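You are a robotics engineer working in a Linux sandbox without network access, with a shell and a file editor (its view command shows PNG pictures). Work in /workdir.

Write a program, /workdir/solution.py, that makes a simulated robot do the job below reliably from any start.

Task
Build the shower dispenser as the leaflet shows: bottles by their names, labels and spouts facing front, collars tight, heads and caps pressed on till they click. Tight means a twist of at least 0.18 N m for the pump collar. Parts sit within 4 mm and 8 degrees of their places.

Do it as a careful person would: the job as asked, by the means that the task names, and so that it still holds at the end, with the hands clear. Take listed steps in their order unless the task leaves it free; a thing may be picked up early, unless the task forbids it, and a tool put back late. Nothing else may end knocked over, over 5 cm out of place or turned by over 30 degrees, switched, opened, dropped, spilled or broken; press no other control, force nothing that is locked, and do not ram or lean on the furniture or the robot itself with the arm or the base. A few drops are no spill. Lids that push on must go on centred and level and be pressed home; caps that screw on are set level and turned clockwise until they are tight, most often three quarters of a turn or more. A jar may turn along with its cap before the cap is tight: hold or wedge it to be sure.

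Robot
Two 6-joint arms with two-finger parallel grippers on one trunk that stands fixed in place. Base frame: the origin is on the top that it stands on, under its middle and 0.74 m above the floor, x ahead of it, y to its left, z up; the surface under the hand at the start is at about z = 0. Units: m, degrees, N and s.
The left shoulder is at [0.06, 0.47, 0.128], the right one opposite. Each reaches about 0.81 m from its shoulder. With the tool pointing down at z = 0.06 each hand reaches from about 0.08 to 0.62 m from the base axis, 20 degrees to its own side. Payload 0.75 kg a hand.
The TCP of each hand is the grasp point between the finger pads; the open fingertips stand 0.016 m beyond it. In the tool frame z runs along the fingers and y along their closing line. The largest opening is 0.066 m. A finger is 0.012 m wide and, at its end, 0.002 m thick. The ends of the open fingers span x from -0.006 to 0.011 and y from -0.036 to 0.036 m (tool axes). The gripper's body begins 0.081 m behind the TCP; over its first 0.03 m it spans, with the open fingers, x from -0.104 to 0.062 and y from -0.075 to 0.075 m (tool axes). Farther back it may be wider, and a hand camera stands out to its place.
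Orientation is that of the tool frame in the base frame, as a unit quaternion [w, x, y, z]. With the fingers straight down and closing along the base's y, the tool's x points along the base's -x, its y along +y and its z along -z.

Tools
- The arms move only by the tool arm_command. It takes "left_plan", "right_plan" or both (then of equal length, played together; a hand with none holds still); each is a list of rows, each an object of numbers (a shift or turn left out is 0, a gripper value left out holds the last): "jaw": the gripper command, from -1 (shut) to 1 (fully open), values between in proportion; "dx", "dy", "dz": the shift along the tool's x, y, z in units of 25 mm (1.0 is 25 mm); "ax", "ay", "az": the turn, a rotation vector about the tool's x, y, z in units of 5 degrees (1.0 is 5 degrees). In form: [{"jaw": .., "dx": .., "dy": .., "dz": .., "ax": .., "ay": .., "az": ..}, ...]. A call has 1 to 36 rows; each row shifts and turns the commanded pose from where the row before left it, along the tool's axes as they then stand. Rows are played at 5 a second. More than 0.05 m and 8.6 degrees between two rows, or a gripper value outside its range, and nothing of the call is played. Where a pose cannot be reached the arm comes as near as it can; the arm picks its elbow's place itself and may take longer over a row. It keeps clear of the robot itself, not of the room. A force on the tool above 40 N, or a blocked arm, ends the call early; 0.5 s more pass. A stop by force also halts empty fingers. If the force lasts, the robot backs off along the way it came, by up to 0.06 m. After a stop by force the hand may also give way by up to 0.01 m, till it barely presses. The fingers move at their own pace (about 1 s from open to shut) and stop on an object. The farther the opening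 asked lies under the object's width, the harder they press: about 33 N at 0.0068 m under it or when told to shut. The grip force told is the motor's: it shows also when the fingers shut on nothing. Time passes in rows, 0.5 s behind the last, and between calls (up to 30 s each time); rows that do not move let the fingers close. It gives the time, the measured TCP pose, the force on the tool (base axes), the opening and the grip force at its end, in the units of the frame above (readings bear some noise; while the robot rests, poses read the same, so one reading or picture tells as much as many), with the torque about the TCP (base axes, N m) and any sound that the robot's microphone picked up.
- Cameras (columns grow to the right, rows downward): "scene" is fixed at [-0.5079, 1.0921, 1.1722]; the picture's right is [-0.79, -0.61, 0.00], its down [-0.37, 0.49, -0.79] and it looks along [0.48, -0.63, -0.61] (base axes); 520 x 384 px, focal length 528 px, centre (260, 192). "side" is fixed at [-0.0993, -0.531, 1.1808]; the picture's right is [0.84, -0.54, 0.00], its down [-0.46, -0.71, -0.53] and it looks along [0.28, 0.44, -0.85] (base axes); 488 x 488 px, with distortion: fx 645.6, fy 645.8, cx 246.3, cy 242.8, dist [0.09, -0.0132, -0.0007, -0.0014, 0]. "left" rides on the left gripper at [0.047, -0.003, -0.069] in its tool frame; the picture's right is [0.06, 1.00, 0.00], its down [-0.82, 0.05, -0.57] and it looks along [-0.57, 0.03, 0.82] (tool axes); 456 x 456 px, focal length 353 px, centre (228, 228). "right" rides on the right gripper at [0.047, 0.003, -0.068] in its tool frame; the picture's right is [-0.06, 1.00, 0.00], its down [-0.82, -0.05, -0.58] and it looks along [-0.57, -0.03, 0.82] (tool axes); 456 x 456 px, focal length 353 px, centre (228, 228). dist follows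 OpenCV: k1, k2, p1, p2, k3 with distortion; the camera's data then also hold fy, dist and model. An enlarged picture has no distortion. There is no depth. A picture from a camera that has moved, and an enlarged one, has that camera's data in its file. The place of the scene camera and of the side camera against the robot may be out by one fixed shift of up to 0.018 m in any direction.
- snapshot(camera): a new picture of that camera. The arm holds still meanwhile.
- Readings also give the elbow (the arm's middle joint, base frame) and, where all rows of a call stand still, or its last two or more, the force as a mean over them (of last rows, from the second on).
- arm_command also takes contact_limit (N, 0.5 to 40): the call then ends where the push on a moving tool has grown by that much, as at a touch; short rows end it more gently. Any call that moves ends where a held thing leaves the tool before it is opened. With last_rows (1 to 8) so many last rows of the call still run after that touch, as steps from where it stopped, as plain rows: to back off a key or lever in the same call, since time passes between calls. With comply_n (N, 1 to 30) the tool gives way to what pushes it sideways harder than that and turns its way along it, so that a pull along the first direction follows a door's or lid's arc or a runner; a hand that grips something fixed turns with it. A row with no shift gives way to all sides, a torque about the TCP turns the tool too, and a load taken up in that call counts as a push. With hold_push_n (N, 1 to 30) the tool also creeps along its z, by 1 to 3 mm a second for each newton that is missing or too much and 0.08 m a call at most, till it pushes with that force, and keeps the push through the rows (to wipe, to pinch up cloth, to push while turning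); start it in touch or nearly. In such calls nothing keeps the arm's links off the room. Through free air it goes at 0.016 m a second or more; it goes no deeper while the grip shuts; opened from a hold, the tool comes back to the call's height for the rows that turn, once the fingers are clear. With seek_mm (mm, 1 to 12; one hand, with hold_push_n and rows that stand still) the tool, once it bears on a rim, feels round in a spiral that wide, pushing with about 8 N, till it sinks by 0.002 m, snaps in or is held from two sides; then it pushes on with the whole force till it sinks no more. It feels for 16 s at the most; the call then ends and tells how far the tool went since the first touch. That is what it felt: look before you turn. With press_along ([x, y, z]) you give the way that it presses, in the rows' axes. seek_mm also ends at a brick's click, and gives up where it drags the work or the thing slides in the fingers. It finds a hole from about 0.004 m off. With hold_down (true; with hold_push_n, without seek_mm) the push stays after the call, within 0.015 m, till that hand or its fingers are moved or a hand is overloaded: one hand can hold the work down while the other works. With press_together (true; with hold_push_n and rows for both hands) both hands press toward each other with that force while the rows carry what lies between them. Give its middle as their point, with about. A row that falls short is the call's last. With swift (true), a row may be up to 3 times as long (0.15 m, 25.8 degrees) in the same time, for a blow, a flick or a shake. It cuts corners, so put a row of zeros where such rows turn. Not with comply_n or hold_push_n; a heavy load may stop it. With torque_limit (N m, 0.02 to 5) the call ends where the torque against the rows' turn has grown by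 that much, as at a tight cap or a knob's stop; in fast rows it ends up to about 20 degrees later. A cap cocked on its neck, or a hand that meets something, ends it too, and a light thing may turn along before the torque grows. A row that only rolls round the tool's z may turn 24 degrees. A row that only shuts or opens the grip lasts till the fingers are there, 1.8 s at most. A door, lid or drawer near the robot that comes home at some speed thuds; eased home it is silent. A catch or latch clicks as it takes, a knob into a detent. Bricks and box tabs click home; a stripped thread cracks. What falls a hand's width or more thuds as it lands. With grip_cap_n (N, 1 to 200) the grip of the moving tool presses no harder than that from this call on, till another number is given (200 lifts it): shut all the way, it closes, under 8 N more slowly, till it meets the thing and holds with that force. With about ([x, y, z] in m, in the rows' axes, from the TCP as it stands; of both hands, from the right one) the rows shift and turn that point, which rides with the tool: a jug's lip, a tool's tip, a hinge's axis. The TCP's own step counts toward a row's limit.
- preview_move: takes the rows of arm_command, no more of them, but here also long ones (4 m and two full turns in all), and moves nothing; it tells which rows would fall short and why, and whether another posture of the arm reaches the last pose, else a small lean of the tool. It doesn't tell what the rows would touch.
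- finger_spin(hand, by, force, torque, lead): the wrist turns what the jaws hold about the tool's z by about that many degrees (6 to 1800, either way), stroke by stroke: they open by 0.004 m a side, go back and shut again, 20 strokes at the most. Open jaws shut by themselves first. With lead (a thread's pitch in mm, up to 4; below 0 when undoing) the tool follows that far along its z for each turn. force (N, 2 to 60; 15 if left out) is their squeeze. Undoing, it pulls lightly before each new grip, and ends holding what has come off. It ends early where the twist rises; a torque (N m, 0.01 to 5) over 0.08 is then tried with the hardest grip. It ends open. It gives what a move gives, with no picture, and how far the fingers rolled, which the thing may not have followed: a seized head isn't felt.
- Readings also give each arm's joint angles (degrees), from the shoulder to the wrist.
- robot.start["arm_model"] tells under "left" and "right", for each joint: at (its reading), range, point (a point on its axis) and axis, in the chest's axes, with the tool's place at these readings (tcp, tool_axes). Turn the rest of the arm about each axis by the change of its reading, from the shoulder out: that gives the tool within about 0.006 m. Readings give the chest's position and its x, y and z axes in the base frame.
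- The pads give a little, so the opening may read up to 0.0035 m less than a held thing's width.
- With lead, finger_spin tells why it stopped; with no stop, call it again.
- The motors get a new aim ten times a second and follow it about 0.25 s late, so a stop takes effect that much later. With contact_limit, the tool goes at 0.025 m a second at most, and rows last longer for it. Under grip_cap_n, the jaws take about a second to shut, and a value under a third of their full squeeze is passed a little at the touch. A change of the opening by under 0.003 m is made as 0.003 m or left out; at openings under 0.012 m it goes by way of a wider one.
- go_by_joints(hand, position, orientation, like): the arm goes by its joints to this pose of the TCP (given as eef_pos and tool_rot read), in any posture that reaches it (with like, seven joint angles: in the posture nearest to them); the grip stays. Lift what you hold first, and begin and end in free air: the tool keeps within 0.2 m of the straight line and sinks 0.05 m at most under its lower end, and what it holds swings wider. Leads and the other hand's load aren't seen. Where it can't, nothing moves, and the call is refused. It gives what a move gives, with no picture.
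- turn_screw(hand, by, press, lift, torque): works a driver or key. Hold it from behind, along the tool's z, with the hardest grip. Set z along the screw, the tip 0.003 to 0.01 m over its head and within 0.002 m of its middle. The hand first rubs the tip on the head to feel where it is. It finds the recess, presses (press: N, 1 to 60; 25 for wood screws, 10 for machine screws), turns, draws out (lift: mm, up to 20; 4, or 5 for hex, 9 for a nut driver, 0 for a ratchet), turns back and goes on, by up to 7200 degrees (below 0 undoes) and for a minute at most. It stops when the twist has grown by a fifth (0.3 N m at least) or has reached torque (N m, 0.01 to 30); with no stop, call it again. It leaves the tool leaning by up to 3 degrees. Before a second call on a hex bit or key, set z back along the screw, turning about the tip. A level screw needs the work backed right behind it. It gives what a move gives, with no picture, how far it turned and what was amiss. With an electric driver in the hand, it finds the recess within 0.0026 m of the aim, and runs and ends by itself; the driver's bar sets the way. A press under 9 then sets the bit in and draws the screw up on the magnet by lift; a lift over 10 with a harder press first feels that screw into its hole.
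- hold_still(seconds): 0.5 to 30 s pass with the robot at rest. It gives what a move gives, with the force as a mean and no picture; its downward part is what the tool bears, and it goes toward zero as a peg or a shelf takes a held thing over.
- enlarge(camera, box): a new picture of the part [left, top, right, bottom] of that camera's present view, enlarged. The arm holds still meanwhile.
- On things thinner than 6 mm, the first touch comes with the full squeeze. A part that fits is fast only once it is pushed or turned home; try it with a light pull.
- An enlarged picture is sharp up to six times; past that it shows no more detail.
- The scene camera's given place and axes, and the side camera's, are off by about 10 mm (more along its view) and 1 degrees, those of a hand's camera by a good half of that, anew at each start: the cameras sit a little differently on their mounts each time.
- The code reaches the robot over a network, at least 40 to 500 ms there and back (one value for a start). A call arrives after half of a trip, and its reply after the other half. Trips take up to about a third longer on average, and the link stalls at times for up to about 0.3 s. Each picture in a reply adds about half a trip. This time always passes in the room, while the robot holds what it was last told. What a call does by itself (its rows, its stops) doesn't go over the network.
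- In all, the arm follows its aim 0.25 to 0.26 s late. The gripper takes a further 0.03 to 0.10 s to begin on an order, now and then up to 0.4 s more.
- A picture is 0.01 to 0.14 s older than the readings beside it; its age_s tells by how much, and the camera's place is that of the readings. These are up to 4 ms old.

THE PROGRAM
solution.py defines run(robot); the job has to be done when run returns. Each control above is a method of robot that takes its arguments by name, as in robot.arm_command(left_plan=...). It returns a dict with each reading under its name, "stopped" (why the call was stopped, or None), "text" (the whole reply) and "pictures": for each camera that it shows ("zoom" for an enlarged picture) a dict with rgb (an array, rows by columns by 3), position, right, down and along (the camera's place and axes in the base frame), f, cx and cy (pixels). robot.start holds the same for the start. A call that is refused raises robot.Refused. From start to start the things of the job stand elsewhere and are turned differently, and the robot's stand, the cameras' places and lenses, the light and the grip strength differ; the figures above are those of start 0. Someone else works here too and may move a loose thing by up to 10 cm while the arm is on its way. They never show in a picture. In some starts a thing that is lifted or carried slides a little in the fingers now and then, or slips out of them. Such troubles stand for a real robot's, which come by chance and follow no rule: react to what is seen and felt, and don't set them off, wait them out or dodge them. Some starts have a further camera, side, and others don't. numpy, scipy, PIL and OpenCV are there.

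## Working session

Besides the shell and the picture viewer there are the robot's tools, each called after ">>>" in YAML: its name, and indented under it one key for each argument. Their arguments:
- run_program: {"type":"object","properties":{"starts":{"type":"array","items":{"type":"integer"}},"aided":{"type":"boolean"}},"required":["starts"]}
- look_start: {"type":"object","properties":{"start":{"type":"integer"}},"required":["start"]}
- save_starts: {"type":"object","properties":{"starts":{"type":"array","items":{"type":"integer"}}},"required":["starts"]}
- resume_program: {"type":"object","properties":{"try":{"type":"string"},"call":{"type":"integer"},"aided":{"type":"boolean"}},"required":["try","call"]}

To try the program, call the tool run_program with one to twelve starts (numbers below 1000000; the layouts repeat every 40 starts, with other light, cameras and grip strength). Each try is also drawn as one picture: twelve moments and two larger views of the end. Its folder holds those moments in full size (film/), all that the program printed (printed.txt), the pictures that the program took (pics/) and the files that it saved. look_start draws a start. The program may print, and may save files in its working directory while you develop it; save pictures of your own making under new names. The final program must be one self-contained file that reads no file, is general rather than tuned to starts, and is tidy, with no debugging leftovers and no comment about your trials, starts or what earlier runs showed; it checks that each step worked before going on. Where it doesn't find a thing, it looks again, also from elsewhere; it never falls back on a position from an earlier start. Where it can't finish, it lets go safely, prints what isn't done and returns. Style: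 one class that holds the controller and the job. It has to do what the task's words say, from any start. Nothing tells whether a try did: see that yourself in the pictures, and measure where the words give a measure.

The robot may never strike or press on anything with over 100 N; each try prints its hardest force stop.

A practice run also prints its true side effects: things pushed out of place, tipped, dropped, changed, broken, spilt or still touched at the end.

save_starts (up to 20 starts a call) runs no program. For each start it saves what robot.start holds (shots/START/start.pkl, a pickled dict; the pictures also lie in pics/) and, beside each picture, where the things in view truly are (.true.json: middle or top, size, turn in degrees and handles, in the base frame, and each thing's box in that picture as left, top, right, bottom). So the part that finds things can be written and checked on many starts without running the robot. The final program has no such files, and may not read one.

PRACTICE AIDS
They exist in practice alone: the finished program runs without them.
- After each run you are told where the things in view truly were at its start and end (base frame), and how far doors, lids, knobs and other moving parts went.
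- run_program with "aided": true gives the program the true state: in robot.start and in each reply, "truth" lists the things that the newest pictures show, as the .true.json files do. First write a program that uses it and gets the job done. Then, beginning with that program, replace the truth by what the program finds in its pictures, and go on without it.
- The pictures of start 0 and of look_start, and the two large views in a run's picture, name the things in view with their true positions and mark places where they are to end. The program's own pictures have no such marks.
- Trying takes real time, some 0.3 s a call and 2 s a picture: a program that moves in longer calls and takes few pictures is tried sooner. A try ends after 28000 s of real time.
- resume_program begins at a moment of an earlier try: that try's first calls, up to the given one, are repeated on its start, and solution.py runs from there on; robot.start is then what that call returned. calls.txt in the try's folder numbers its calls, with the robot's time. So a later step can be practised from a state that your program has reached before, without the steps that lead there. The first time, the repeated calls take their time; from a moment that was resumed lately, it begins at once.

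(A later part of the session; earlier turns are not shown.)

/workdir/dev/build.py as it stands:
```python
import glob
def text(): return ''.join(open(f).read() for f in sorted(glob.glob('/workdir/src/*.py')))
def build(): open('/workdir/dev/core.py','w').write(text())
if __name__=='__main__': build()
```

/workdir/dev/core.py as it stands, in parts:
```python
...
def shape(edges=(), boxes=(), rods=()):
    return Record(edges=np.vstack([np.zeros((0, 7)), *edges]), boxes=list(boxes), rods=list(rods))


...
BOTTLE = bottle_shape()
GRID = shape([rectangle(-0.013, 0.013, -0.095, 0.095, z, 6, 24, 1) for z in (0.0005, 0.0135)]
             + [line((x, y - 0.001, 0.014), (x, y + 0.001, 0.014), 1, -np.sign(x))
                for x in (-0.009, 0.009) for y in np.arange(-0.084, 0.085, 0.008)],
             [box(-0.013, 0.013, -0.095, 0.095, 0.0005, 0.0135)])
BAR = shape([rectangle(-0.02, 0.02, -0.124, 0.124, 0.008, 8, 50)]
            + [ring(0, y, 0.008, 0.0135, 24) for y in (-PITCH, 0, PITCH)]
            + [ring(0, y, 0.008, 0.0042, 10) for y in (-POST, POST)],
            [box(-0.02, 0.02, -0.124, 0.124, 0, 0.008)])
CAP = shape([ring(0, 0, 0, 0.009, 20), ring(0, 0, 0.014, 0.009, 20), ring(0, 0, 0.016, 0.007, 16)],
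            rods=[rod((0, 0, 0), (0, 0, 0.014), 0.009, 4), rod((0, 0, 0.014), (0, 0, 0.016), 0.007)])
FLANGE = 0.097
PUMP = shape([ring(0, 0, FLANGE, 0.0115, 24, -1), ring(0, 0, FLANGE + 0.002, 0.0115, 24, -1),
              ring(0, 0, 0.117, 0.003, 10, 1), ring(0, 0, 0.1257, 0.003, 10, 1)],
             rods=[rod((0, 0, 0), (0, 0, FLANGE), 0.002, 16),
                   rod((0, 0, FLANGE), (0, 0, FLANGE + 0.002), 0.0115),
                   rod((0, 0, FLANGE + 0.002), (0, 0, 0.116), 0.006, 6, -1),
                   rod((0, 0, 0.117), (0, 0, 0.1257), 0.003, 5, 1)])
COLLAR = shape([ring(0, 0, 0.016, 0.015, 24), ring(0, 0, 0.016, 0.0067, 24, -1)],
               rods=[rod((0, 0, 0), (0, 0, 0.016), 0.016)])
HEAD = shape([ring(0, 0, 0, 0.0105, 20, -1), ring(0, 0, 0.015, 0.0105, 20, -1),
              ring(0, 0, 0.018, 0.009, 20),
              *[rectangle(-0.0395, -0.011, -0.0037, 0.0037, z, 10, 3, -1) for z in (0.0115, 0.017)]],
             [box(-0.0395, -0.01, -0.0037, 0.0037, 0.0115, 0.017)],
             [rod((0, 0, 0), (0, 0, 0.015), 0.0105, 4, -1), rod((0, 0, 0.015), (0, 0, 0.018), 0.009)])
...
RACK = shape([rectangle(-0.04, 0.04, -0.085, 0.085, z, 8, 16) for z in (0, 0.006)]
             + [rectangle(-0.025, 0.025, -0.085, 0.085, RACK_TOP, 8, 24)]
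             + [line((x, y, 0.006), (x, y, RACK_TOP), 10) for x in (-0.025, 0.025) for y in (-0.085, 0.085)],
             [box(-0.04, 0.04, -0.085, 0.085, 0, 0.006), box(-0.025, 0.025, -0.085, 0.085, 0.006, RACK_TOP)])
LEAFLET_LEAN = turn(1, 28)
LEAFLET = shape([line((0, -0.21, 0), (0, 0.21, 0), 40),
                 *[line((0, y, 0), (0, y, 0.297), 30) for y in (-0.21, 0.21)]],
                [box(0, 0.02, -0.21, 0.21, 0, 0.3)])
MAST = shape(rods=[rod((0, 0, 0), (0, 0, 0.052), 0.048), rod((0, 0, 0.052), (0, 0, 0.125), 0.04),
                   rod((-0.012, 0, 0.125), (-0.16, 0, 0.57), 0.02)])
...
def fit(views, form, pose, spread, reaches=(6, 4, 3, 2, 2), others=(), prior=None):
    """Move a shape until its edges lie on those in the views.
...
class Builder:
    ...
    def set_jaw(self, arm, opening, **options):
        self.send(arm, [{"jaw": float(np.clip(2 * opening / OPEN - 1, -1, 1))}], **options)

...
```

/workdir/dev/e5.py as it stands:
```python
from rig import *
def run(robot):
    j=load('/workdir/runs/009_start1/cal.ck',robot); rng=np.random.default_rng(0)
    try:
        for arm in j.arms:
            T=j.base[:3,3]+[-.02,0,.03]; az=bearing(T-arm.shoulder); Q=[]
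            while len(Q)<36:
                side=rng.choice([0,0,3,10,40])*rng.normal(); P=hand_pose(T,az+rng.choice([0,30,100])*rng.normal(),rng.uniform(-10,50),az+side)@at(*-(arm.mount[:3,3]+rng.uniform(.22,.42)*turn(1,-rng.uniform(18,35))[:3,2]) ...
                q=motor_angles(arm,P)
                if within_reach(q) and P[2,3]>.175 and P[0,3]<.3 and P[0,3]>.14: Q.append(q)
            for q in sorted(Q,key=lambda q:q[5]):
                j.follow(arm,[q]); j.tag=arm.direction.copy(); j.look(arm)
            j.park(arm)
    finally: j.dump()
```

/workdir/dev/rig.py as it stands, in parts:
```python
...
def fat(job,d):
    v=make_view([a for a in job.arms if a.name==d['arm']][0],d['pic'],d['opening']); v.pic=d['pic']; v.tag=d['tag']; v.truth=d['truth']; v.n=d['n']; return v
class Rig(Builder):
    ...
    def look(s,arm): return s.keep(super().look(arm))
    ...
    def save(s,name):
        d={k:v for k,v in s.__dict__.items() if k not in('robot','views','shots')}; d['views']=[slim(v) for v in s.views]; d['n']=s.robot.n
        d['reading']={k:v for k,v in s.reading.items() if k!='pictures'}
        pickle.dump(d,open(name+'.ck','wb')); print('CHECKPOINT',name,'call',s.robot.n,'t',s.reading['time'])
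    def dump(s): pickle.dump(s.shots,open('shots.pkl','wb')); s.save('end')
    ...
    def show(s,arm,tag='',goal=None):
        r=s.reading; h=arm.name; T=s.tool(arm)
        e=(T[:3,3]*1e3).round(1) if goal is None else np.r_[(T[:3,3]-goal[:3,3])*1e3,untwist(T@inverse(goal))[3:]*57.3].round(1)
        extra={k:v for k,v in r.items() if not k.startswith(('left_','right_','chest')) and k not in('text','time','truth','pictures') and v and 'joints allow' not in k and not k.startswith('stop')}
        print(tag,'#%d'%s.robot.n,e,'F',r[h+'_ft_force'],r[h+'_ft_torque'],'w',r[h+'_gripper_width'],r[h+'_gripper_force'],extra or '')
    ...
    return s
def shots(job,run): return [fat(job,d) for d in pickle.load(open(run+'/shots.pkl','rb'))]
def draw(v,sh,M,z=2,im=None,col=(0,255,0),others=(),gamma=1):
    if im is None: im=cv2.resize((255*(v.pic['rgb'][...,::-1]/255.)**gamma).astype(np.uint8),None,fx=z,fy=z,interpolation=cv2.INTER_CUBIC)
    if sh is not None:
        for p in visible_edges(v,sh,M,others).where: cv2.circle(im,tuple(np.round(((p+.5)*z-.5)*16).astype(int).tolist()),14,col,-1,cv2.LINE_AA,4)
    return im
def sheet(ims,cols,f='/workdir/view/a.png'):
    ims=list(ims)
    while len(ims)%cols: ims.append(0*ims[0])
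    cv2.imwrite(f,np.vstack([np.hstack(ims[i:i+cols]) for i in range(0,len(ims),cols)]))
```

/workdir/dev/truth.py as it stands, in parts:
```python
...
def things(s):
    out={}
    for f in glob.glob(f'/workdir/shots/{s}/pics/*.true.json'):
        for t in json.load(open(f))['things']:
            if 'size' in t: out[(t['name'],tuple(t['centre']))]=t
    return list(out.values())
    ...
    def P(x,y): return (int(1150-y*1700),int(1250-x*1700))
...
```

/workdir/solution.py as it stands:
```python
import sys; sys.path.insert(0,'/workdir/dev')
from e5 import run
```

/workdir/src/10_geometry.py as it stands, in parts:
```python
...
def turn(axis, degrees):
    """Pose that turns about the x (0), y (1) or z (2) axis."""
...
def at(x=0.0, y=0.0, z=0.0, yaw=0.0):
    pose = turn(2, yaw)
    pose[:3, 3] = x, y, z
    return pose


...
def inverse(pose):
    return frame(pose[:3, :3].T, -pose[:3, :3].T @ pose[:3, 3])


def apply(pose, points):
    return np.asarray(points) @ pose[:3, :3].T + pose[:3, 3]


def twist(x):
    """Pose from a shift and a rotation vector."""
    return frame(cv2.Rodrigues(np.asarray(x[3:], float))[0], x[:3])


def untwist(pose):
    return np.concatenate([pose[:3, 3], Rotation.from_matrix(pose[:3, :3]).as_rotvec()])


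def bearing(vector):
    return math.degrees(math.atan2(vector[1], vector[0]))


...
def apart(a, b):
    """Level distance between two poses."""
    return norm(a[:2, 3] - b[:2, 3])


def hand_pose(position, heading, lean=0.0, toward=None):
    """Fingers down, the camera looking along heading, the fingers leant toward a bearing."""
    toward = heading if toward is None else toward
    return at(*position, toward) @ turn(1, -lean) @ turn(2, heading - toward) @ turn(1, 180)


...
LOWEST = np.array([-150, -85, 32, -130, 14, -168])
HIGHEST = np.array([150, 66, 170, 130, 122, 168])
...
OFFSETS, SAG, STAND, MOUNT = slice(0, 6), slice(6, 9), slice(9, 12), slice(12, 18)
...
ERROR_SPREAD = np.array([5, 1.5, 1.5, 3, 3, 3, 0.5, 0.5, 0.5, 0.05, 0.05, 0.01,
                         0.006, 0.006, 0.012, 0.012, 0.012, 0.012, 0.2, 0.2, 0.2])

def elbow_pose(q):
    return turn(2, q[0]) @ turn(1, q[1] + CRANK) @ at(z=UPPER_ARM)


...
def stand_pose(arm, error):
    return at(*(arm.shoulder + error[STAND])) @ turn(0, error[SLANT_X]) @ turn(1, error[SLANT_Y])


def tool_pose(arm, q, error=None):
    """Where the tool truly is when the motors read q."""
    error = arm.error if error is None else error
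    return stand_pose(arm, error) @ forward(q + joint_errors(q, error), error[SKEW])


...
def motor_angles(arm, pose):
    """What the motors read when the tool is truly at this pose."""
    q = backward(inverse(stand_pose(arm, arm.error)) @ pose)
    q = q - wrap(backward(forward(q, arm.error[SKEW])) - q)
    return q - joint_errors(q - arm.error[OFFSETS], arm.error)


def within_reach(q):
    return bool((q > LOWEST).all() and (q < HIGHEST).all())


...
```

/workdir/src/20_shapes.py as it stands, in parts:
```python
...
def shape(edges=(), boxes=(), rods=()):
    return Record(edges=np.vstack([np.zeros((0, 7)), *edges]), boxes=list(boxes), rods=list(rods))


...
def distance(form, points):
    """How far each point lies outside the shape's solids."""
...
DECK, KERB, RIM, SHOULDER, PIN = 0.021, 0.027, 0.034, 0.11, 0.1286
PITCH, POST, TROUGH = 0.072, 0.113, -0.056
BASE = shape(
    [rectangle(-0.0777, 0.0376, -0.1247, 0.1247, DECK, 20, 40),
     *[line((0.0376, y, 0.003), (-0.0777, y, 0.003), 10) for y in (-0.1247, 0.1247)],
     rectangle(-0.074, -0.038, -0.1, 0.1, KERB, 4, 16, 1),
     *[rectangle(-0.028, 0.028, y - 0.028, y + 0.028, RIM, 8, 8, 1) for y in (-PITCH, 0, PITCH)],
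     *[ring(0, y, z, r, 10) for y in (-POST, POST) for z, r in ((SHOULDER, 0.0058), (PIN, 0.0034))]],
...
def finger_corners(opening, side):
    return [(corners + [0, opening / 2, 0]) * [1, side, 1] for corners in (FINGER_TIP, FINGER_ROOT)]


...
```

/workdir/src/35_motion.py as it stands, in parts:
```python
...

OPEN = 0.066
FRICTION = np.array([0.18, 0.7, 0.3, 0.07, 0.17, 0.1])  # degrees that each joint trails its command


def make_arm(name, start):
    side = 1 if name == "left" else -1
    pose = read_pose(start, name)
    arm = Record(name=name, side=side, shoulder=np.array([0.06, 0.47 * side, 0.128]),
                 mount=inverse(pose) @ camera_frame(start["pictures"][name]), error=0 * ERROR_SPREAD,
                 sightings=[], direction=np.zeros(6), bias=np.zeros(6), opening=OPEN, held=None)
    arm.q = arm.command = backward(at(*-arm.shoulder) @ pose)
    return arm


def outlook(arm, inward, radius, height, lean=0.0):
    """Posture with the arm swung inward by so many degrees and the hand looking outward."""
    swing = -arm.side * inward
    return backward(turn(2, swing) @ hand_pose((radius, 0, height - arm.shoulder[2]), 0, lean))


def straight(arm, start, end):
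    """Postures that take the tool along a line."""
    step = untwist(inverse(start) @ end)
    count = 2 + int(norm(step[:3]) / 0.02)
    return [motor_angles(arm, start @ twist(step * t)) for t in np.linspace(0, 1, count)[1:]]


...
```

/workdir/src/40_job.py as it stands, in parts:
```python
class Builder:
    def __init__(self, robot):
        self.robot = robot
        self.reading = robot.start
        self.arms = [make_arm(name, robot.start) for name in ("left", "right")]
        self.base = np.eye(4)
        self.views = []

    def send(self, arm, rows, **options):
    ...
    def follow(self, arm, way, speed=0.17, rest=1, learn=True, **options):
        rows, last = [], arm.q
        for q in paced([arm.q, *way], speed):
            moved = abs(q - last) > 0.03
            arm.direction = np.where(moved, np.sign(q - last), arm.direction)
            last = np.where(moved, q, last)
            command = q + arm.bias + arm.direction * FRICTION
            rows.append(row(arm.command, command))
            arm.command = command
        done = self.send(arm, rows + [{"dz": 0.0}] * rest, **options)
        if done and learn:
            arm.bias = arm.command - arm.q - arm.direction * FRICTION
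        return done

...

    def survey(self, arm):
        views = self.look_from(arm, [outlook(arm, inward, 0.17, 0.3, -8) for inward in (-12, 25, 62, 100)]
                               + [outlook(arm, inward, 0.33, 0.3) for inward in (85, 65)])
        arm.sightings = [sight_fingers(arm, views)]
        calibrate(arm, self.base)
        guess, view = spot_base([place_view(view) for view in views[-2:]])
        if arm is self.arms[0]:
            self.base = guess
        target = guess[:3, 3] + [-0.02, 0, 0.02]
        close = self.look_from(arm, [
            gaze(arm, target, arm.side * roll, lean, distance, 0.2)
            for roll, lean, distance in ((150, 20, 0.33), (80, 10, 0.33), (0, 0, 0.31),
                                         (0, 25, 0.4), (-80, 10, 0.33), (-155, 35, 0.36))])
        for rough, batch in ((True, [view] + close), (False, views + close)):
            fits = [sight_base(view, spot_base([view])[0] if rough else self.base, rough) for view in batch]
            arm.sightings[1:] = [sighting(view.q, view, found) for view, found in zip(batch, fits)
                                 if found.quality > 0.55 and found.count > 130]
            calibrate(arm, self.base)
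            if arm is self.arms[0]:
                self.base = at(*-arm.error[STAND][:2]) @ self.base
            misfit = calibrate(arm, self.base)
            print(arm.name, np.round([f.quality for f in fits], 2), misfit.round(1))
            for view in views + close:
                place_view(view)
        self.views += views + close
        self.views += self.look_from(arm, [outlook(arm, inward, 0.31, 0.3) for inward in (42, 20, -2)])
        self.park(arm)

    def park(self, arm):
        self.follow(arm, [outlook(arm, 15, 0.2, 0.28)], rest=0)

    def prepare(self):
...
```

```bash
cd /workdir; sed -i 's/0.012, 0.2, 0.2, 0.2\])/0.012, 0.3, 0.3, 0.3])/' src/10_geometry.py
cat > src/24_kinds.py <<'E'


def kind(name, form, width, tip, step, period, seats, lift=0.045):
    """A kind of part: how wide it is where it is gripped, how high the fingertips then stand, the
    step between the headings it can be gripped at, the turn that leaves it the same, its seats
    on the base and how far it is lowered into them."""
    return Record(name=name, form=form, width=width, tip=tip, headings=range(0, 360, step),
                  period=period, seats=seats, lift=lift)


NECK = DECK + 0.112
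POCKETS = (PITCH, 0, -PITCH)
DRIP_GRID = kind("drip grid", GRID, 0.026, 0.0075, 180, 180, [at(TROUGH, 0, DECK)])
SHAMPOO, CONDITIONER, SHOWER_GEL = BOTTLES = [
    kind(name, BOTTLE, 0.046, 0.06, 180, 360, [at(0, y, DECK)], 0.125)
    for name, y in zip(("shampoo", "conditioner", "shower gel"), POCKETS)]
LOCK_BAR = kind("lock bar", BAR, 0.04, 0.0015, 180, 180, [at(z=SHOULDER)])
LOCK_CAP = kind("lock cap", CAP, 0.018, 0.003, 15, 15, [at(0, y, SHOULDER + 0.008) for y in (POST, -POST)])
SOAP_PUMP = kind("pump", PUMP, 0.012, 0.1015, 15, 15, [at(0, y, NECK - FLANGE) for y in POCKETS], 0.112)
PUMP_COLLAR = kind("collar", COLLAR, 0.032, 0.003, 15, 15, [at(0, y, NECK - 0.012) for y in POCKETS], 0.06)
PUMP_HEAD = kind("pump head", HEAD, 0.021, 0.002, 15, 360, [at(0, y, NECK + 0.021) for y in POCKETS])
PUMP_HEAD.headings = [heading for heading in PUMP_HEAD.headings if abs(heading % 180 - 90) <= 45]
E
cat > src/37_planning.py <<'E'


# ---------------------------------------------------------------- planning

# Balls (x, y, z, radius in the tool's frame) that cover the hand's rail, cameras and wrist.
HAND_BALLS = np.array([*[(x, y, -0.1, 0.02) for x in (-0.012, 0.012) for y in np.linspace(-0.06, 0.06, 7)],
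                       (0.052, 0, -0.08, 0.016), (0.045, 0, -0.105, 0.02), (-0.045, 0, -0.12, 0.025),
                       (-0.08, 0, -0.12, 0.032), (0, 0, -0.15, 0.045), (0, 0, -0.2, 0.04)])


def grasp(kind, heading, lean):
    """The tool's pose in the frame of a part; at heading 0 the fingers close along its x."""
    pads = kind.tip + 0.005 * (math.cos(math.radians(lean)) + abs(math.sin(math.radians(lean))))
    return hand_pose((0, 0, pads), heading + 90, lean) @ at(-0.0033, 0, -0.0113)


def arm_balls(arm, q, opening):
    """Balls that cover the forearm, the hand and its fingers, in the room."""
    balls = [HAND_BALLS]
    for side in (1, -1):
        tip, root = finger_corners(opening, side)
        balls += [np.c_[tip + t * (root - tip), np.zeros(4)] for t in (0, 0.2, 0.45, 0.7, 1)]
        balls += [[(0, side * (opening / 2 + 0.016), z, 0.02)] for z in (-0.05, -0.072)]
    balls = np.vstack(balls)
    balls[:, :3] = apply(tool_pose(arm, q), balls[:, :3])
    elbow = (stand_pose(arm, arm.error) @ elbow_pose(q + arm.error[OFFSETS]))[:3, 3]
    return np.vstack([balls, np.linspace(balls[len(HAND_BALLS) - 1], [*elbow, 0.04], 7)[1:]])


def clearances(obstacles, balls):
    """For each set of balls, its least distance from the obstacles."""
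    flat = np.reshape(balls, (-1, 4))
    gaps = np.ones(len(flat))
    for form, pose in obstacles:
        points = apply(inverse(pose), flat[:, :3])
        near = ((points > form.bounds[0] - 0.08) & (points < form.bounds[1] + 0.08)).all(1)
        gaps[near] = np.minimum(gaps[near], distance(form, points[near]) - flat[near, 3])
    return gaps.reshape(len(balls), -1).min(1) if len(balls) else gaps


def holds(arms, kind, pose, lift, obstacles):
    """The ways to hold a part that stands at pose and to lift it, the best of each sort.

    A part that is taken by a hold of one sort can be set down by any other of that sort.
    """
    found = []
    for arm, heading, lean in itertools.product(arms, kind.headings, range(-40, 41, 10)):
        if norm(pose[:2, 3] - arm.shoulder[:2]) < 0.75:
            tool = pose @ grasp(kind, heading, lean)
            low = motor_angles(arm, tool)
            if within_reach(low) and within_reach(high := motor_angles(arm, at(z=lift) @ tool)):
                strain = max(0, 55 - high[2]) / 30 + max(0, 35 - low[4]) / 20 + abs(low[3]) / 150
                found.append(Record(arm=arm, heading=heading, lean=lean, q=low,
                                    cost=(lean / 30) ** 2 + strain + max(0, abs(low[5]) - 130) / 60))
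    gaps = clearances(obstacles, [arm_balls(hold.arm, hold.q, kind.width + JAW_ROOM) for hold in found])
    for hold, gap in zip(found, gaps):
        hold.cost += (max(0, 0.02 - gap) / 0.01) ** 2 if gap > 0.003 else np.inf
    return {(hold.arm.name, hold.heading % kind.period, hold.lean): hold
            for hold in sorted(found, key=lambda hold: -hold.cost) if hold.cost < np.inf}


def best_pair(first, second):
    """The cheapest two holds of one sort, with their cost."""
    pairs = [(first[sort].cost + second[sort].cost, first[sort], second[sort])
             for sort in first if sort in second]
    return min(pairs, key=lambda pair: pair[0], default=(np.inf, None, None))


def raised(arm, q, height):
    """Postures that take the tool straight up to a height, as far as the arm allows."""
    tool = tool_pose(arm, q)
    way = straight(arm, tool, at(z=max(height - tool[2, 3], 0)) @ tool)
    return [np.clip(posture, LOWEST, HIGHEST) for posture in way]


def route(arm, goal, obstacles):
    """A way from the arm's posture to another: up, across and down, clear of the obstacles."""
    load = np.zeros((0, 3))
    if arm.held:
        corners = np.linspace(*arm.held.kind.form.bounds, 5)
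        load = apply(arm.held.in_hand, list(itertools.product(*corners.T)))
    hang = load[:, 2].max(initial=0.016)
    across = apart(tool_pose(arm, arm.q), tool_pose(arm, goal)) + 0.002 * abs(goal - arm.q)[3:].max()
    scored = []
    for height, tuck in itertools.product((0, 0.14, 0.2, 0.25, 0.3), (0, 0.5)):
        if height or across < 0.06:
            up, down = raised(arm, arm.q, height + hang), raised(arm, goal, height + hang)[::-1]
            middle = (up[-1] + down[0]) / 2
            middle[[1, 2, 4]] += tuck * (outlook(arm, 0, 0.25, min(height + hang, 0.32)) - middle)[[1, 2, 4]]
            way = [*up, middle, *down, goal]
            steps = [*up, *np.linspace(up[-1], middle, 12), *np.linspace(middle, down[0], 12), *down]
            gaps = clearances(obstacles, [
                np.vstack([arm_balls(arm, q, arm.opening),
                           np.c_[apply(tool_pose(arm, q), load), np.zeros(len(load))]]) for q in steps])
            risk = ((0.03 - gaps[len(up):-len(down)]).clip(0) / 0.01) ** 2
            scored.append((risk.max() + 10 * (gaps.min() < 0.002) + 3 * height + tuck, way))
            if scored[-1][0] < 3 * height + tuck + 0.1:
                break
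    return min(scored, key=lambda item: item[0])[1]
E
python3 - <<'E'
p='/workdir/src/20_shapes.py'; s=open(p).read()
s=s.replace('''    return Record(edges=np.vstack([np.zeros((0, 7)), *edges]), boxes=list(boxes), rods=list(rods))''','''    girths = [radius * np.sqrt(1 - ((b - a) / norm(b - a)) ** 2) for a, b, radius, _, _ in rods]
    corners = np.vstack([*boxes, *[end + side * girth for part, girth in zip(rods, girths)
                                   for end in part[:2] for side in (1, -1)], *[e[:, :3] for e in edges]])
    return Record(edges=np.vstack([np.zeros((0, 7)), *edges]), boxes=list(boxes), rods=list(rods),
                  bounds=np.array([corners.min(0), corners.max(0)]))''')
open(p,'w').write(s)
p='/workdir/src/35_motion.py'; s=open(p).read()
s=s.replace('OPEN = 0.066\n','OPEN, JAW_ROOM = 0.066, 0.016\n')
s=s.replace('''joint trails its command
''','''joint trails its command
JITTER = np.array([0.06, 0.05, 0.08, 0.3, 0.3, 0.3])  # degrees of change that are not a joint's move
''')
s=s.replace('opening=OPEN, held=None)','opening=OPEN, held=None,\n                 parked=False)')
open(p,'w').write(s)
p='/workdir/src/40_job.py'; s=open(p).read()
s=s.replace('abs(q - last) > 0.03','abs(q - last) > JITTER')
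s=s.replace('''        self.views = []
''','''        self.views, self.parts, self.fixtures = [], [], [(MAST, np.eye(4))]
''')
s=s.replace('''        self.follow(arm, [outlook(arm, 15, 0.2, 0.28)], rest=0)
''','''        if not arm.parked:
            self.follow(arm, route(arm, outlook(arm, 15, 0.2, 0.28), self.obstacles()), rest=0)
            arm.parked = True

    def obstacles(self, without=None):
        held = [arm.held for arm in self.arms] + [without]
        return self.fixtures + [(part.kind.form, part.pose) for part in self.parts
                                if not any(part is other for other in held)]

    def travel(self, arm, q):
        self.park(self.arms[arm is self.arms[0]])
        arm.parked = False
        return self.follow(arm, route(arm, q, self.obstacles()))

    def glide(self, arm, pose, speed=0.06, **options):
        return self.follow(arm, straight(arm, tool_pose(arm, arm.q), pose), speed, **options)
''')
s=s.replace('''    def survey(self, arm):
''','''    def survey(self, arm):
        arm.parked = False
''')
s+='''        self.fixtures.append((BASE, self.base))
'''
open(p,'w').write(s)
E
cd dev; cat > e4.py <<'E'
from rig import *
def run(robot):
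    j=Rig(robot); j.prepare(); j.save('cal'); print(j.base[:3,3],[a.error[STAND] for a in j.arms],[a.error[18:] for a in j.arms])
E
sed -i 's/e5/e4/' ../solution.py; python3 -c "import rig"
```

```text
(no output)
```

>>> run_program:
  starts: [0]
  aided: true

```text
start 0: the program ran to its end; ended at 110 s after 63 calls; force stops 0; side effects: none; picture: runs/014_start0/film.png
truly, at the start (base frame, m): lock bar middle [0.311, 0.341, 0.004], turned -95.0 degrees; drip grid middle [0.186, 0.314, 0.007], turned -82.0 degrees; shampoo dispenser bottle middle [0.391, 0.299, 0.056], turned 84.0 degrees; soap pump middle [0.478, -0.16, 0.074], turned -100.0 degrees; conditioner dispenser bottle middle [0.422, 0.369, 0.056], turned 12.0 degrees; soap pump middle [0.469, -0.21, 0.074], turned -100.0 degrees; shower gel dispenser bottle middle [0.393, 0.166, 0.056], turned -171.0 degrees; soap pump middle [0.46, -0.259, 0.074], turned -100.0 degrees; pump collar middle [0.313, -0.155, 0.008], turned -59.0 degrees; pump head middle [0.244, -0.125, 0.009], turned -80.0 degrees; pump collar middle [0.376, -0.187, 0.008], turned -70.0 degrees; pump head middle [0.107, -0.215, 0.009], turned -121.0 degrees; pump collar middle [0.336, -0.307, 0.008], turned -54.0 degrees; pump head middle [0.203, -0.206, 0.009], turned -59.0 degrees; lock cap middle [0.147, 0.095, 0.008], turned -50.0 degrees; lock cap middle [0.157, -0.034, 0.008], turned -61.0 degrees
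truly, at the end (base frame, m): lock bar middle [0.311, 0.341, 0.004], turned -95.0 degrees; drip grid middle [0.186, 0.314, 0.007], turned -82.0 degrees; shampoo dispenser bottle middle [0.391, 0.299, 0.056], turned 84.0 degrees; soap pump middle [0.478, -0.16, 0.074], turned -100.0 degrees; conditioner dispenser bottle middle [0.422, 0.369, 0.056], turned 12.0 degrees; soap pump middle [0.469, -0.21, 0.074], turned -100.0 degrees; shower gel dispenser bottle middle [0.393, 0.166, 0.056], turned -171.0 degrees; soap pump middle [0.46, -0.259, 0.074], turned -100.0 degrees; pump collar middle [0.313, -0.155, 0.008], turned -59.0 degrees; pump head middle [0.244, -0.125, 0.009], turned -80.0 degrees; pump collar middle [0.376, -0.187, 0.008], turned -70.0 degrees; pump head middle [0.107, -0.215, 0.009], turned -121.0 degrees; pump collar middle [0.336, -0.307, 0.008], turned -54.0 degrees; pump head middle [0.203, -0.206, 0.009], turned -59.0 degrees; lock cap middle [0.147, 0.095, 0.008], turned -50.0 degrees; lock cap middle [0.157, -0.034, 0.008], turned -61.0 degrees
left [0.77 0.84 0.78 0.77 0.71 0.58 0.79] [0.7 1.1 0.7 0.9 1.1 0.8 1.7 1.3]
left [0.   1.   0.73 0.62 0.84 0.77 0.83 0.77 0.77 0.71 0.59 0.79] [0.9 1.  0.7 1.1 0.9 1.  1.  0.8 1.7 1.5]
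right [0.83 0.89 0.86 0.86 0.74 0.7  0.8 ] [0.9 0.4 1.  1.  0.6 0.5 2.6 1.2]
right [0.   0.   0.77 0.48 0.82 0.83 0.89 0.86 0.86 0.73 0.7  0.8 ] [0.8 0.7 1.1 0.4 0.9 1.  0.8 0.5 2.7 1.2]
CHECKPOINT cal call 63 t 110.4
[0.3029 0.0494 0.    ] [array([ 0.0056, -0.0007,  0.0001]), array([-0.0056,  0.0007,  0.0002])] [array([ 0.1108, -0.1353, -0.0203]), array([0.0247, 0.327 , 0.0945])]
```

```bash
cd /workdir/dev; cat > aid.py <<'E'
from rig import *
import truth
KINDS={'drip grid':DRIP_GRID,'lock bar':LOCK_BAR,'shampoo dispenser bottle':SHAMPOO,'conditioner dispenser bottle':CONDITIONER,'shower gel dispenser bottle':SHOWER_GEL,'lock cap':LOCK_CAP,'soap pump':SOAP_PUMP,'pump collar':PUMP_COLLAR,'pump head':PUMP_HEAD}
def true_parts(s):
    return [Record(kind=KINDS[t['name']],pose=at(*t['centre'][:2],.011*(t['name']=='soap pump'),t['yaw']+90),seat=None) for t in truth.things(s%40) if t['name'] in KINDS]
def furnish(j,s):
    j.parts=true_parts(s); P=np.array([p.pose[:3,3] for p in j.parts if p.kind is SOAP_PUMP]); c=P.mean(0)
    j.fixtures+=[(RACK,at(c[0],c[1],0,bearing(P[0]-P[1])+90)),(LEAFLET,at(.44,.17,0,10)@LEAFLET_LEAN)]
def rebind(j):
    K={k.name:k for k in KINDS.values()}
    for p in j.parts: p.kind=K[p.kind.name]
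    return j
def of(j,k): return [p for p in j.parts if p.kind is k]
def desc(h): return h and (h.arm.name,h.heading,h.lean,round(h.cost,2),h.q.round().tolist())
E
cat > p1.py <<'E'
from aid import *
j=load('../runs/014_start0/cal.ck'); furnish(j,0)
for k in [DRIP_GRID,SHOWER_GEL,CONDITIONER,SHAMPOO,LOCK_BAR,LOCK_CAP,SOAP_PUMP,PUMP_COLLAR,PUMP_HEAD]:
    for p,seat in zip(sorted(of(j,k),key=lambda p:-p.pose[1,3]),k.seats):
        t=time.time(); ob=j.obstacles(p); A=holds(j.arms,k,p.pose,.112 if k is SOAP_PUMP else .05,ob); B=holds(j.arms,k,j.base@seat,k.lift,ob); c,a,b=best_pair(A,B)
        t1=time.time()
        if a: w=route(a.arm,a.q,ob)
        print(k.name,len(A),len(B),round(c,2),desc(a),desc(b),round(t1-t,2),round(time.time()-t1,2)); p.pose=j.base@seat
E
python3 p1.py
```

```text
drip grid 9 6 2.8 ('left', 180, 0, np.float64(0.0), [-53.0, -14.0, 148.0, -0.0, 45.0, 30.0]) ('left', 180, 0, np.float64(2.8), [-67.0, 27.0, 88.0, -0.0, 65.0, 24.0]) 0.02 0.01
shower gel 9 17 1.05 ('left', 180, 10, np.float64(0.23), [-40.0, 26.0, 83.0, -8.0, 77.0, 134.0]) ('left', 180, 10, np.float64(0.82), [-63.0, 35.0, 64.0, -5.0, 72.0, 29.0]) 0.02 0.01
conditioner 2 13 3.1 ('left', 0, -10, np.float64(2.69), [-19.0, 3.0, 117.0, 6.0, 51.0, 146.0]) ('left', 0, -10, np.float64(0.41), [-58.0, 21.0, 87.0, -6.0, 63.0, -145.0]) 0.02 0.01
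shampoo 16 14 0.0 ('left', 180, 0, np.float64(0.0), [-27.0, 8.0, 110.0, -0.0, 61.0, -111.0]) ('left', 180, 0, np.float64(0.0), [-56.0, 16.0, 93.0, -0.0, 69.0, 34.0]) 0.02 0.01
lock bar 9 16 1.6 ('left', 0, 0, np.float64(0.0), [-27.0, 1.0, 134.0, -0.0, 45.0, -111.0]) ('left', 180, 0, np.float64(1.6), [-61.0, 27.0, 71.0, -0.0, 81.0, 30.0]) 0.02 0.01
lock cap 18 5 3.09 ('left', 150, -10, np.float64(0.11), [-78.0, 23.0, 100.0, 0.0, 66.0, 2.0]) ('left', 210, -10, np.float64(2.97), [-53.0, 15.0, 88.0, 1.0, 86.0, 7.0]) 0.26 0.01
lock cap 18 8 2.93 ('right', 90, 0, np.float64(0.02), [76.0, 26.0, 94.0, 3.0, 62.0, -130.0]) ('right', 330, 0, np.float64(2.91), [58.0, 25.0, 72.0, 3.0, 85.0, 0.0]) 0.29 0.01
pump 8 11 8.94 ('right', 285, 40, np.float64(4.46), [45.0, 16.0, 97.0, -36.0, 44.0, 67.0]) ('right', 330, 40, np.float64(4.48), [68.0, 33.0, 65.0, -6.0, 45.0, 15.0]) 0.16 0.03
pump 9 13 6.69 ('right', 315, 30, np.float64(3.47), [30.0, 9.0, 103.0, 6.0, 41.0, -4.0]) ('right', 330, 30, np.float64(3.22), [64.0, 24.0, 76.0, -1.0, 53.0, 9.0]) 0.19 0.03
pump 9 14 5.12 ('right', 285, 10, np.float64(2.53), [28.0, 15.0, 90.0, -1.0, 69.0, 27.0]) ('right', 330, 10, np.float64(2.59), [60.0, 24.0, 70.0, 3.0, 78.0, 3.0]) 0.18 0.01
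collar 9 13 4.78 ('right', 30, 30, np.float64(1.21), [36.0, 27.0, 98.0, 32.0, 73.0, -126.0]) ('right', 345, 30, np.float64(3.56), [65.0, 40.0, 51.0, 8.0, 62.0, -9.0]) 0.25 0.01
collar 9 15 2.99 ('right', 270, 20, np.float64(0.54), [44.0, 15.0, 116.0, -13.0, 35.0, 39.0]) ('right', 0, 20, np.float64(2.45), [60.0, 33.0, 60.0, 13.0, 72.0, -29.0]) 0.25 0.01
collar 9 17 1.93 ('right', 255, 10, np.float64(0.11), [30.0, 3.0, 131.0, -0.0, 39.0, 14.0]) ('right', 0, 10, np.float64(1.82), [58.0, 26.0, 71.0, 8.0, 77.0, -30.0]) 0.22 0.01
pump head 69 116 3.2 ('left', 60, -20, np.float64(1.97), [-79.0, 56.0, 42.0, 18.0, 72.0, 117.0]) ('left', 60, -20, np.float64(1.23), [-61.0, 1.0, 102.0, 12.0, 59.0, 145.0]) 0.15 0.12
pump head 104 123 2.32 ('right', 315, 20, np.float64(1.03), [55.0, -4.0, 143.0, 19.0, 26.0, -32.0]) ('right', 315, 20, np.float64(1.29), [66.0, 32.0, 56.0, -5.0, 76.0, 25.0]) 0.15 0.01
pump head 129 117 0.72 ('right', 315, 10, np.float64(0.19), [84.0, -4.0, 140.0, -12.0, 44.0, 84.0]) ('right', 315, 10, np.float64(0.54), [61.0, 25.0, 67.0, -0.0, 82.0, 19.0]) 0.14 0.01
```

```bash
cd /workdir; python3 - <<'E'
p='/workdir/src/37_planning.py'; s=open(p).read()
a=s.index('# Balls'); b=s.index('def grasp')
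s=s[:a]+'''# Balls (x, y, z, radius in the tool's frame) that amply cover the hand's rail, cameras and wrist.
HAND_BALLS = np.array([*[(x, y, -0.1, 0.026) for x in (-0.012, 0.012) for y in np.linspace(-0.06, 0.06, 7)],
                       (0.052, 0, -0.08, 0.022), (0.045, 0, -0.105, 0.026), (-0.045, 0, -0.12, 0.031),
                       (-0.08, 0, -0.12, 0.038), (0, 0, -0.15, 0.05), (0, 0, -0.2, 0.046)])


'''+s[b:]
s=s.replace('z, 0.02)] for z in','z, 0.024)] for z in').replace('[*elbow, 0.04]','[*elbow, 0.046]')
s=s.replace('(max(0, 0.02 - gap) / 0.01) ** 2 if gap > 0.003','(max(0, 0.008 - gap) / 0.004) ** 2 if gap > 0.001')
open(p,'w').write(s)
E
cd dev; cat > x.py <<'E'
from aid import *
def err(a,b): return np.r_[(a[:3,3]-b[:3,3])*1e3,untwist(a@inverse(b))[3:]*57.3].round(1)
def settle(j,arm,pose,tol=.0006,tries=3):
    for _ in range(tries):
        j.glide(arm,pose); j.show(arm,' settle',pose)
        if norm((j.tool(arm)-pose)[:3,3])<tol: break
def mark(j,v,form,pose):
    j.shots[-1].setdefault('marks',[]).append((form,inverse(v.pose)@pose))
def in_hand(j,arm,v,spread=(.001,.001,.001,1,1,1),reaches=(12,8,5,3,2)):
    p=arm.held; T=j.tool(arm); f=fit([v],p.kind.form,T@p.in_hand,spread,reaches); mark(j,v,p.kind.form,f.pose)
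    print(' in hand',err(f.pose,T@p.in_hand),round(f.quality,2),f.count); p.in_hand=inverse(T)@f.pose
def plan(j,p,seat):
    k=p.kind; ob=j.obstacles(p); c,a,b=best_pair(holds(j.arms,k,p.pose,.112 if k is SOAP_PUMP else .06,ob),holds(j.arms,k,j.base@seat,k.lift,ob))
    print(k.name,desc(a),desc(b)); return a,b
def pick(j,p,h,squeeze=.008):
    arm=h.arm; k=p.kind; G=grasp(k,h.heading,h.lean); up=.065 if k.form is BOTTLE else .05
    j.travel(arm,motor_angles(arm,at(z=up)@p.pose@G)); j.show(arm,'hover',at(z=up)@p.pose@G)
    j.set_jaw(arm,OPEN)
    v=j.look(arm); f=fit([v],k.form,p.pose,(.005,.005,.0015,.3,.3,5),(14,10,6,4,3,2),j.obstacles(p)); mark(j,v,k.form,f.pose)
    print(' seen',err(f.pose,p.pose),round(f.quality,2),f.count); p.pose=f.pose
    j.set_jaw(arm,k.width+JAW_ROOM)
    for z in(.03,.008): j.glide(arm,at(z=z)@p.pose@G); j.show(arm,' down',at(z=z)@p.pose@G)
    settle(j,arm,p.pose@G,.001,2)
    j.set_jaw(arm,k.width-squeeze); j.show(arm,'shut',p.pose@G)
    arm.held=p; H=inverse(j.tool(arm))@p.pose; d=untwist(H@G); d[[1,3,5]]=0; p.in_hand=twist(d)@inverse(G)
    in_hand(j,arm,j.look(arm))
    for z in(.01,.112 if k is SOAP_PUMP else .05): j.glide(arm,at(z=z)@p.pose@G); j.show(arm,' up',at(z=z)@p.pose@G)
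    in_hand(j,arm,j.look(arm))
def hover(j,arm,seat,z,lift=None):
    p=arm.held; k=p.kind; lift=lift or k.lift
    j.travel(arm,motor_angles(arm,at(z=lift)@j.base@seat@inverse(p.in_hand)))
    settle(j,arm,at(z=z)@j.base@seat@inverse(p.in_hand),.002,2)
    v=j.look(arm); in_hand(j,arm,v)
    f=fit([v],BASE,j.base,(.0015,.0015,.001,.2,.2,.3),(6,4,3,2,2),[o for o in j.obstacles() if o[0] is not BASE]+[(k.form,j.tool(arm)@p.in_hand)]); mark(j,v,BASE,f.pose)
    print(' base',err(f.pose@seat,j.base@seat),round(f.quality,2),f.count)
    return f.pose@seat@inverse(p.in_hand)
def lower(j,arm,T,zs):
    for z in zs: j.glide(arm,at(z=z)@T,learn=z>0); j.show(arm,' z%.0f'%(z*1e3),at(z=z)@T)
def release(j,arm,seat,up=.05):
    p=arm.held; j.set_jaw(arm,p.kind.width+.01); arm.held=None; p.pose=j.base@seat; p.seat=seat; T=j.tool(arm); j.show(arm,'open')
    j.glide(arm,at(z=up)@T); j.set_jaw(arm,OPEN); check(j,arm,p)
def check(j,arm,p):
    v=j.look(arm); f=fit([v],p.kind.form,p.pose,(.002,.002,.003,2,2,3),(10,6,4,3,2),j.obstacles(p)); mark(j,v,p.kind.form,f.pose)
    print(' placed',err(f.pose,p.pose),round(f.quality,2),f.count); tell(j,p)
def tell(j,p):
    for t in j.robot.truth or []:
        if KINDS.get(t['name']) is p.kind and norm(np.array(t['centre'][:2])-p.pose[:2,3])<.03: print(' TRUE',{k:v for k,v in t.items() if k not in('name','size','box')})
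def resume(f,robot):
    j=rebind(load(f,robot)); F=[MAST,BASE,RACK,LEAFLET]; j.fixtures=[(F[i],x[1]) for i,x in enumerate(j.fixtures)]; return j
E
cat > e6.py <<'E'
from x import *
def run(robot):
    j=resume('/workdir/runs/014_start0/cal.ck',robot); furnish(j,0)
    try:
        for k in [DRIP_GRID,SHOWER_GEL,SHAMPOO,CONDITIONER]:
            p=of(j,k)[0]; seat=k.seats[0]; a,b=plan(j,p,seat); seat=seat@turn(2,b.heading-a.heading)
            pick(j,p,a); T=hover(j,a.arm,seat,.04); lower(j,a.arm,T,(.022,.016,.008,.003,-.002)); release(j,a.arm,seat,.07)
    finally: j.dump()
E
cat > sv.py <<'E'
"""sv.py run cols size idx... : marked shots"""
from rig import *
run=glob.glob('/workdir/runs/'+sys.argv[1]+'*')[0]; j=load(run+'/end.ck'); D=pickle.load(open(run+'/shots.pkl','rb')); ims=[]
for i in ([int(a) for a in sys.argv[4:]] or range(len(D))):
    d=D[i]; v=fat(j,d); z=int(sys.argv[3])/v.rgb.shape[0]; im=draw(v,None,None,z,gamma=.8)
    for k,(form,rel) in enumerate(d.get('marks',[])):
        if not os.environ.get('RAW'): draw(v,form,v.pose@rel,z,im,[(0,255,0),(255,0,255),(0,255,255)][k%3])
    cv2.putText(im,'%d #%d'%(i,d['n']),(4,14),0,.5,(0,0,255),1); ims.append(im)
sheet(ims,int(sys.argv[2]))
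E
sed -i 's/e4/e6/' ../solution.py; python3 -c "import e6"
```

```text
(no output)
```

>>> resume_program:
  try: "014_start0"
  call: 63
  aided: true

```text
start 0: the program ran to its end; ended at 266 s after 102 calls; force stops 0; side effects: none; picture: runs/015_start0/film.png
truly, at the start (base frame, m): lock bar middle [0.311, 0.341, 0.004], turned -95.0 degrees; drip grid middle [0.186, 0.314, 0.007], turned -82.0 degrees; shampoo dispenser bottle middle [0.391, 0.299, 0.056], turned 84.0 degrees; soap pump middle [0.478, -0.16, 0.074], turned -100.0 degrees; conditioner dispenser bottle middle [0.422, 0.369, 0.056], turned 12.0 degrees; soap pump middle [0.469, -0.21, 0.074], turned -100.0 degrees; shower gel dispenser bottle middle [0.393, 0.166, 0.056], turned -171.0 degrees; soap pump middle [0.46, -0.259, 0.074], turned -100.0 degrees; pump collar middle [0.313, -0.155, 0.008], turned -59.0 degrees; pump head middle [0.244, -0.125, 0.009], turned -80.0 degrees; pump collar middle [0.376, -0.187, 0.008], turned -70.0 degrees; pump head middle [0.107, -0.215, 0.009], turned -121.0 degrees; pump collar middle [0.336, -0.307, 0.008], turned -54.0 degrees; pump head middle [0.203, -0.206, 0.009], turned -59.0 degrees; lock cap middle [0.147, 0.095, 0.008], turned -50.0 degrees; lock cap middle [0.157, -0.034, 0.008], turned -61.0 degrees
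truly, at the end (base frame, m): lock bar middle [0.311, 0.341, 0.004], turned -95.0 degrees; drip grid middle [0.244, 0.039, 0.032], turned -90.0 degrees; shampoo dispenser bottle middle [0.299, 0.122, 0.078], turned -89.0 degrees; soap pump middle [0.478, -0.16, 0.074], turned -100.0 degrees; conditioner dispenser bottle middle [0.3, 0.05, 0.078], turned -89.0 degrees; soap pump middle [0.469, -0.21, 0.074], turned -100.0 degrees; shower gel dispenser bottle middle [0.301, -0.022, 0.078], turned -89.0 degrees; soap pump middle [0.46, -0.259, 0.074], turned -100.0 degrees; pump collar middle [0.313, -0.155, 0.008], turned -59.0 degrees; pump head middle [0.244, -0.125, 0.009], turned -80.0 degrees; pump collar middle [0.376, -0.187, 0.008], turned -70.0 degrees; pump head middle [0.107, -0.215, 0.009], turned -121.0 degrees; pump collar middle [0.336, -0.307, 0.008], turned -54.0 degrees; pump head middle [0.203, -0.206, 0.009], turned -59.0 degrees; lock cap middle [0.147, 0.095, 0.008], turned -50.0 degrees; lock cap middle [0.157, -0.034, 0.008], turned -61.0 degrees
1] w 0.0449 33.2 
 z-2 #135 [-0.6 -0.3  2.7  0.1 -0.1 -0.4] F [-1.2, -0.2, 10.4] [0.08, 0.16, -0.07] w 0.0449 32.8 
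open #136 [303.  116.2  96.6] F [-0.5, 0.6, -0.4] [-0.13, -0.07, 0.01] w 0.0558 0.0 
 placed [-0.5  0.1  0.3  0.1 -0.1  0.9] 0.6 112
 TRUE {'centre': [0.299, 0.122, 0.078], 'yaw': -89.0, 'tilt': 0, 'foot_top_z': [0.022, 0.134]}
conditioner ('left', 0, -10, np.float64(0.42), [-19.0, 3.0, 117.0, 6.0, 51.0, 146.0]) ('left', 0, -10, np.float64(0.41), [-58.0, 21.0, 87.0, -6.0, 63.0, -145.0])
hover #140 [-0.5 -0.2  4.1 -1.   0.  -0.1] F [0.6, -0.5, 3.2] [0.02, 0.23, 0.0] w 0.0657 0.1 
 seen [-0.1 -1.  -3.4 -0.1  0.3 12.5] 0.29 105
 down #144 [-1.1 -1.7 -0.5 -0.2 -0.3 -0.5] F [0.7, -0.3, 3.4] [0.02, 0.24, 0.06] w 0.0617 0.1 
 down #145 [ 1.2  0.2 -0.8 -0.1  0.2  0.1] F [1.2, -0.9, 3.9] [0.06, 0.19, 0.06] w 0.0617 0.1 
 settle #146 [-0.2 -0.4  0.1  0.1 -0.2  0. ] F [1.8, 0.4, 3.2] [0.06, 0.23, 0.08] w 0.0617 0.1 
shut #147 [-0.2 -0.5 -0.1  0.3 -0.2  0.1] F [-0.7, 0.6, 5.1] [-0.1, 0.05, 0.05] w 0.0485 32.7 
 in hand [ 0.1 -0.2  1.3 -0.1  0.1  0. ] 0.27 108
 up #149 [-2.   1.9 -2.7  0.4  0.7  0. ] F [0.3, 0.6, -4.8] [-0.04, -0.21, -0.04] w 0.0485 33.3 
 up #150 [ 0.4 -0.5 -0.1 -0.1 -0.4 -0. ] F [-0.4, 0.3, -4.4] [-0.06, -0.2, -0.05] w 0.0485 33.1 
 in hand [ 0.1 -0.  -0.2 -0.   0.1 -0. ] 0.31 107
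 settle #154 [ 3.6  2.2  4.7 -0.5 -0.4 -0. ] F [0.5, -1.3, 2.8] [0.19, 0.05, -0.05] w 0.0485 32.9 
 settle #155 [-1.  -1.1 -0.  -0.3  0.  -0.1] F [0.5, 0.3, 2.0] [0.15, 0.01, -0.04] w 0.0485 33.4 
 in hand [-0.8  0.5  0.1  0.3  0.3  1.3] 0.3 107
 base [ 0.  -0.4 -0.3  0.   0.  -0.1] 0.62 56
 z22 #157 [ 1.8 -0.1  1.6  0.2  0.2  0.6] F [0.4, -2.3, 3.1] [0.2, 0.07, -0.04] w 0.0485 33.4 
 z16 #158 [-0.8 -1.3 -1.7 -0.1 -0.2 -0.3] F [1.1, -0.8, 2.8] [0.22, 0.11, 0.0] w 0.0485 33.3 
 z8 #159 [ 0.6 -0.2  3.1 -0.3  0.1  0.1] F [0.7, -2.0, 10.5] [0.35, -0.03, 0.0] w 0.0485 32.9 
 z3 #160 [ 0.4 -1.5  8.1 -0.9 -0.2  0. ] F [3.0, -0.6, 16.5] [0.1, 0.65, -0.12] w 0.0482 33.0 
 z-2 #161 [ 0.1 -1.5 12.8 -1.4 -0.8 -0. ] F [0.1, 4.3, 25.3] [-0.09, 0.68, -0.2] w 0.0482 32.6 
open #162 [304.   53.3 106.5] F [1.8, -3.0, 2.2] [0.14, 0.18, 0.02] w 0.0561 0.0 {'left hand out of reach, approached as far as the arm can': "row 1 (row 1: the arm can't take that pose from this posture; short by 0.0 m and 4.0 degrees)"}
 placed [-0.3 -0.4  1.8 -0.1  0.4  1.1] 0.71 92
 TRUE {'centre': [0.3, 0.05, 0.078], 'yaw': -89.0, 'tilt': 0, 'foot_top_z': [0.022, 0.134]}
CHECKPOINT end call 165 t 266.1
```

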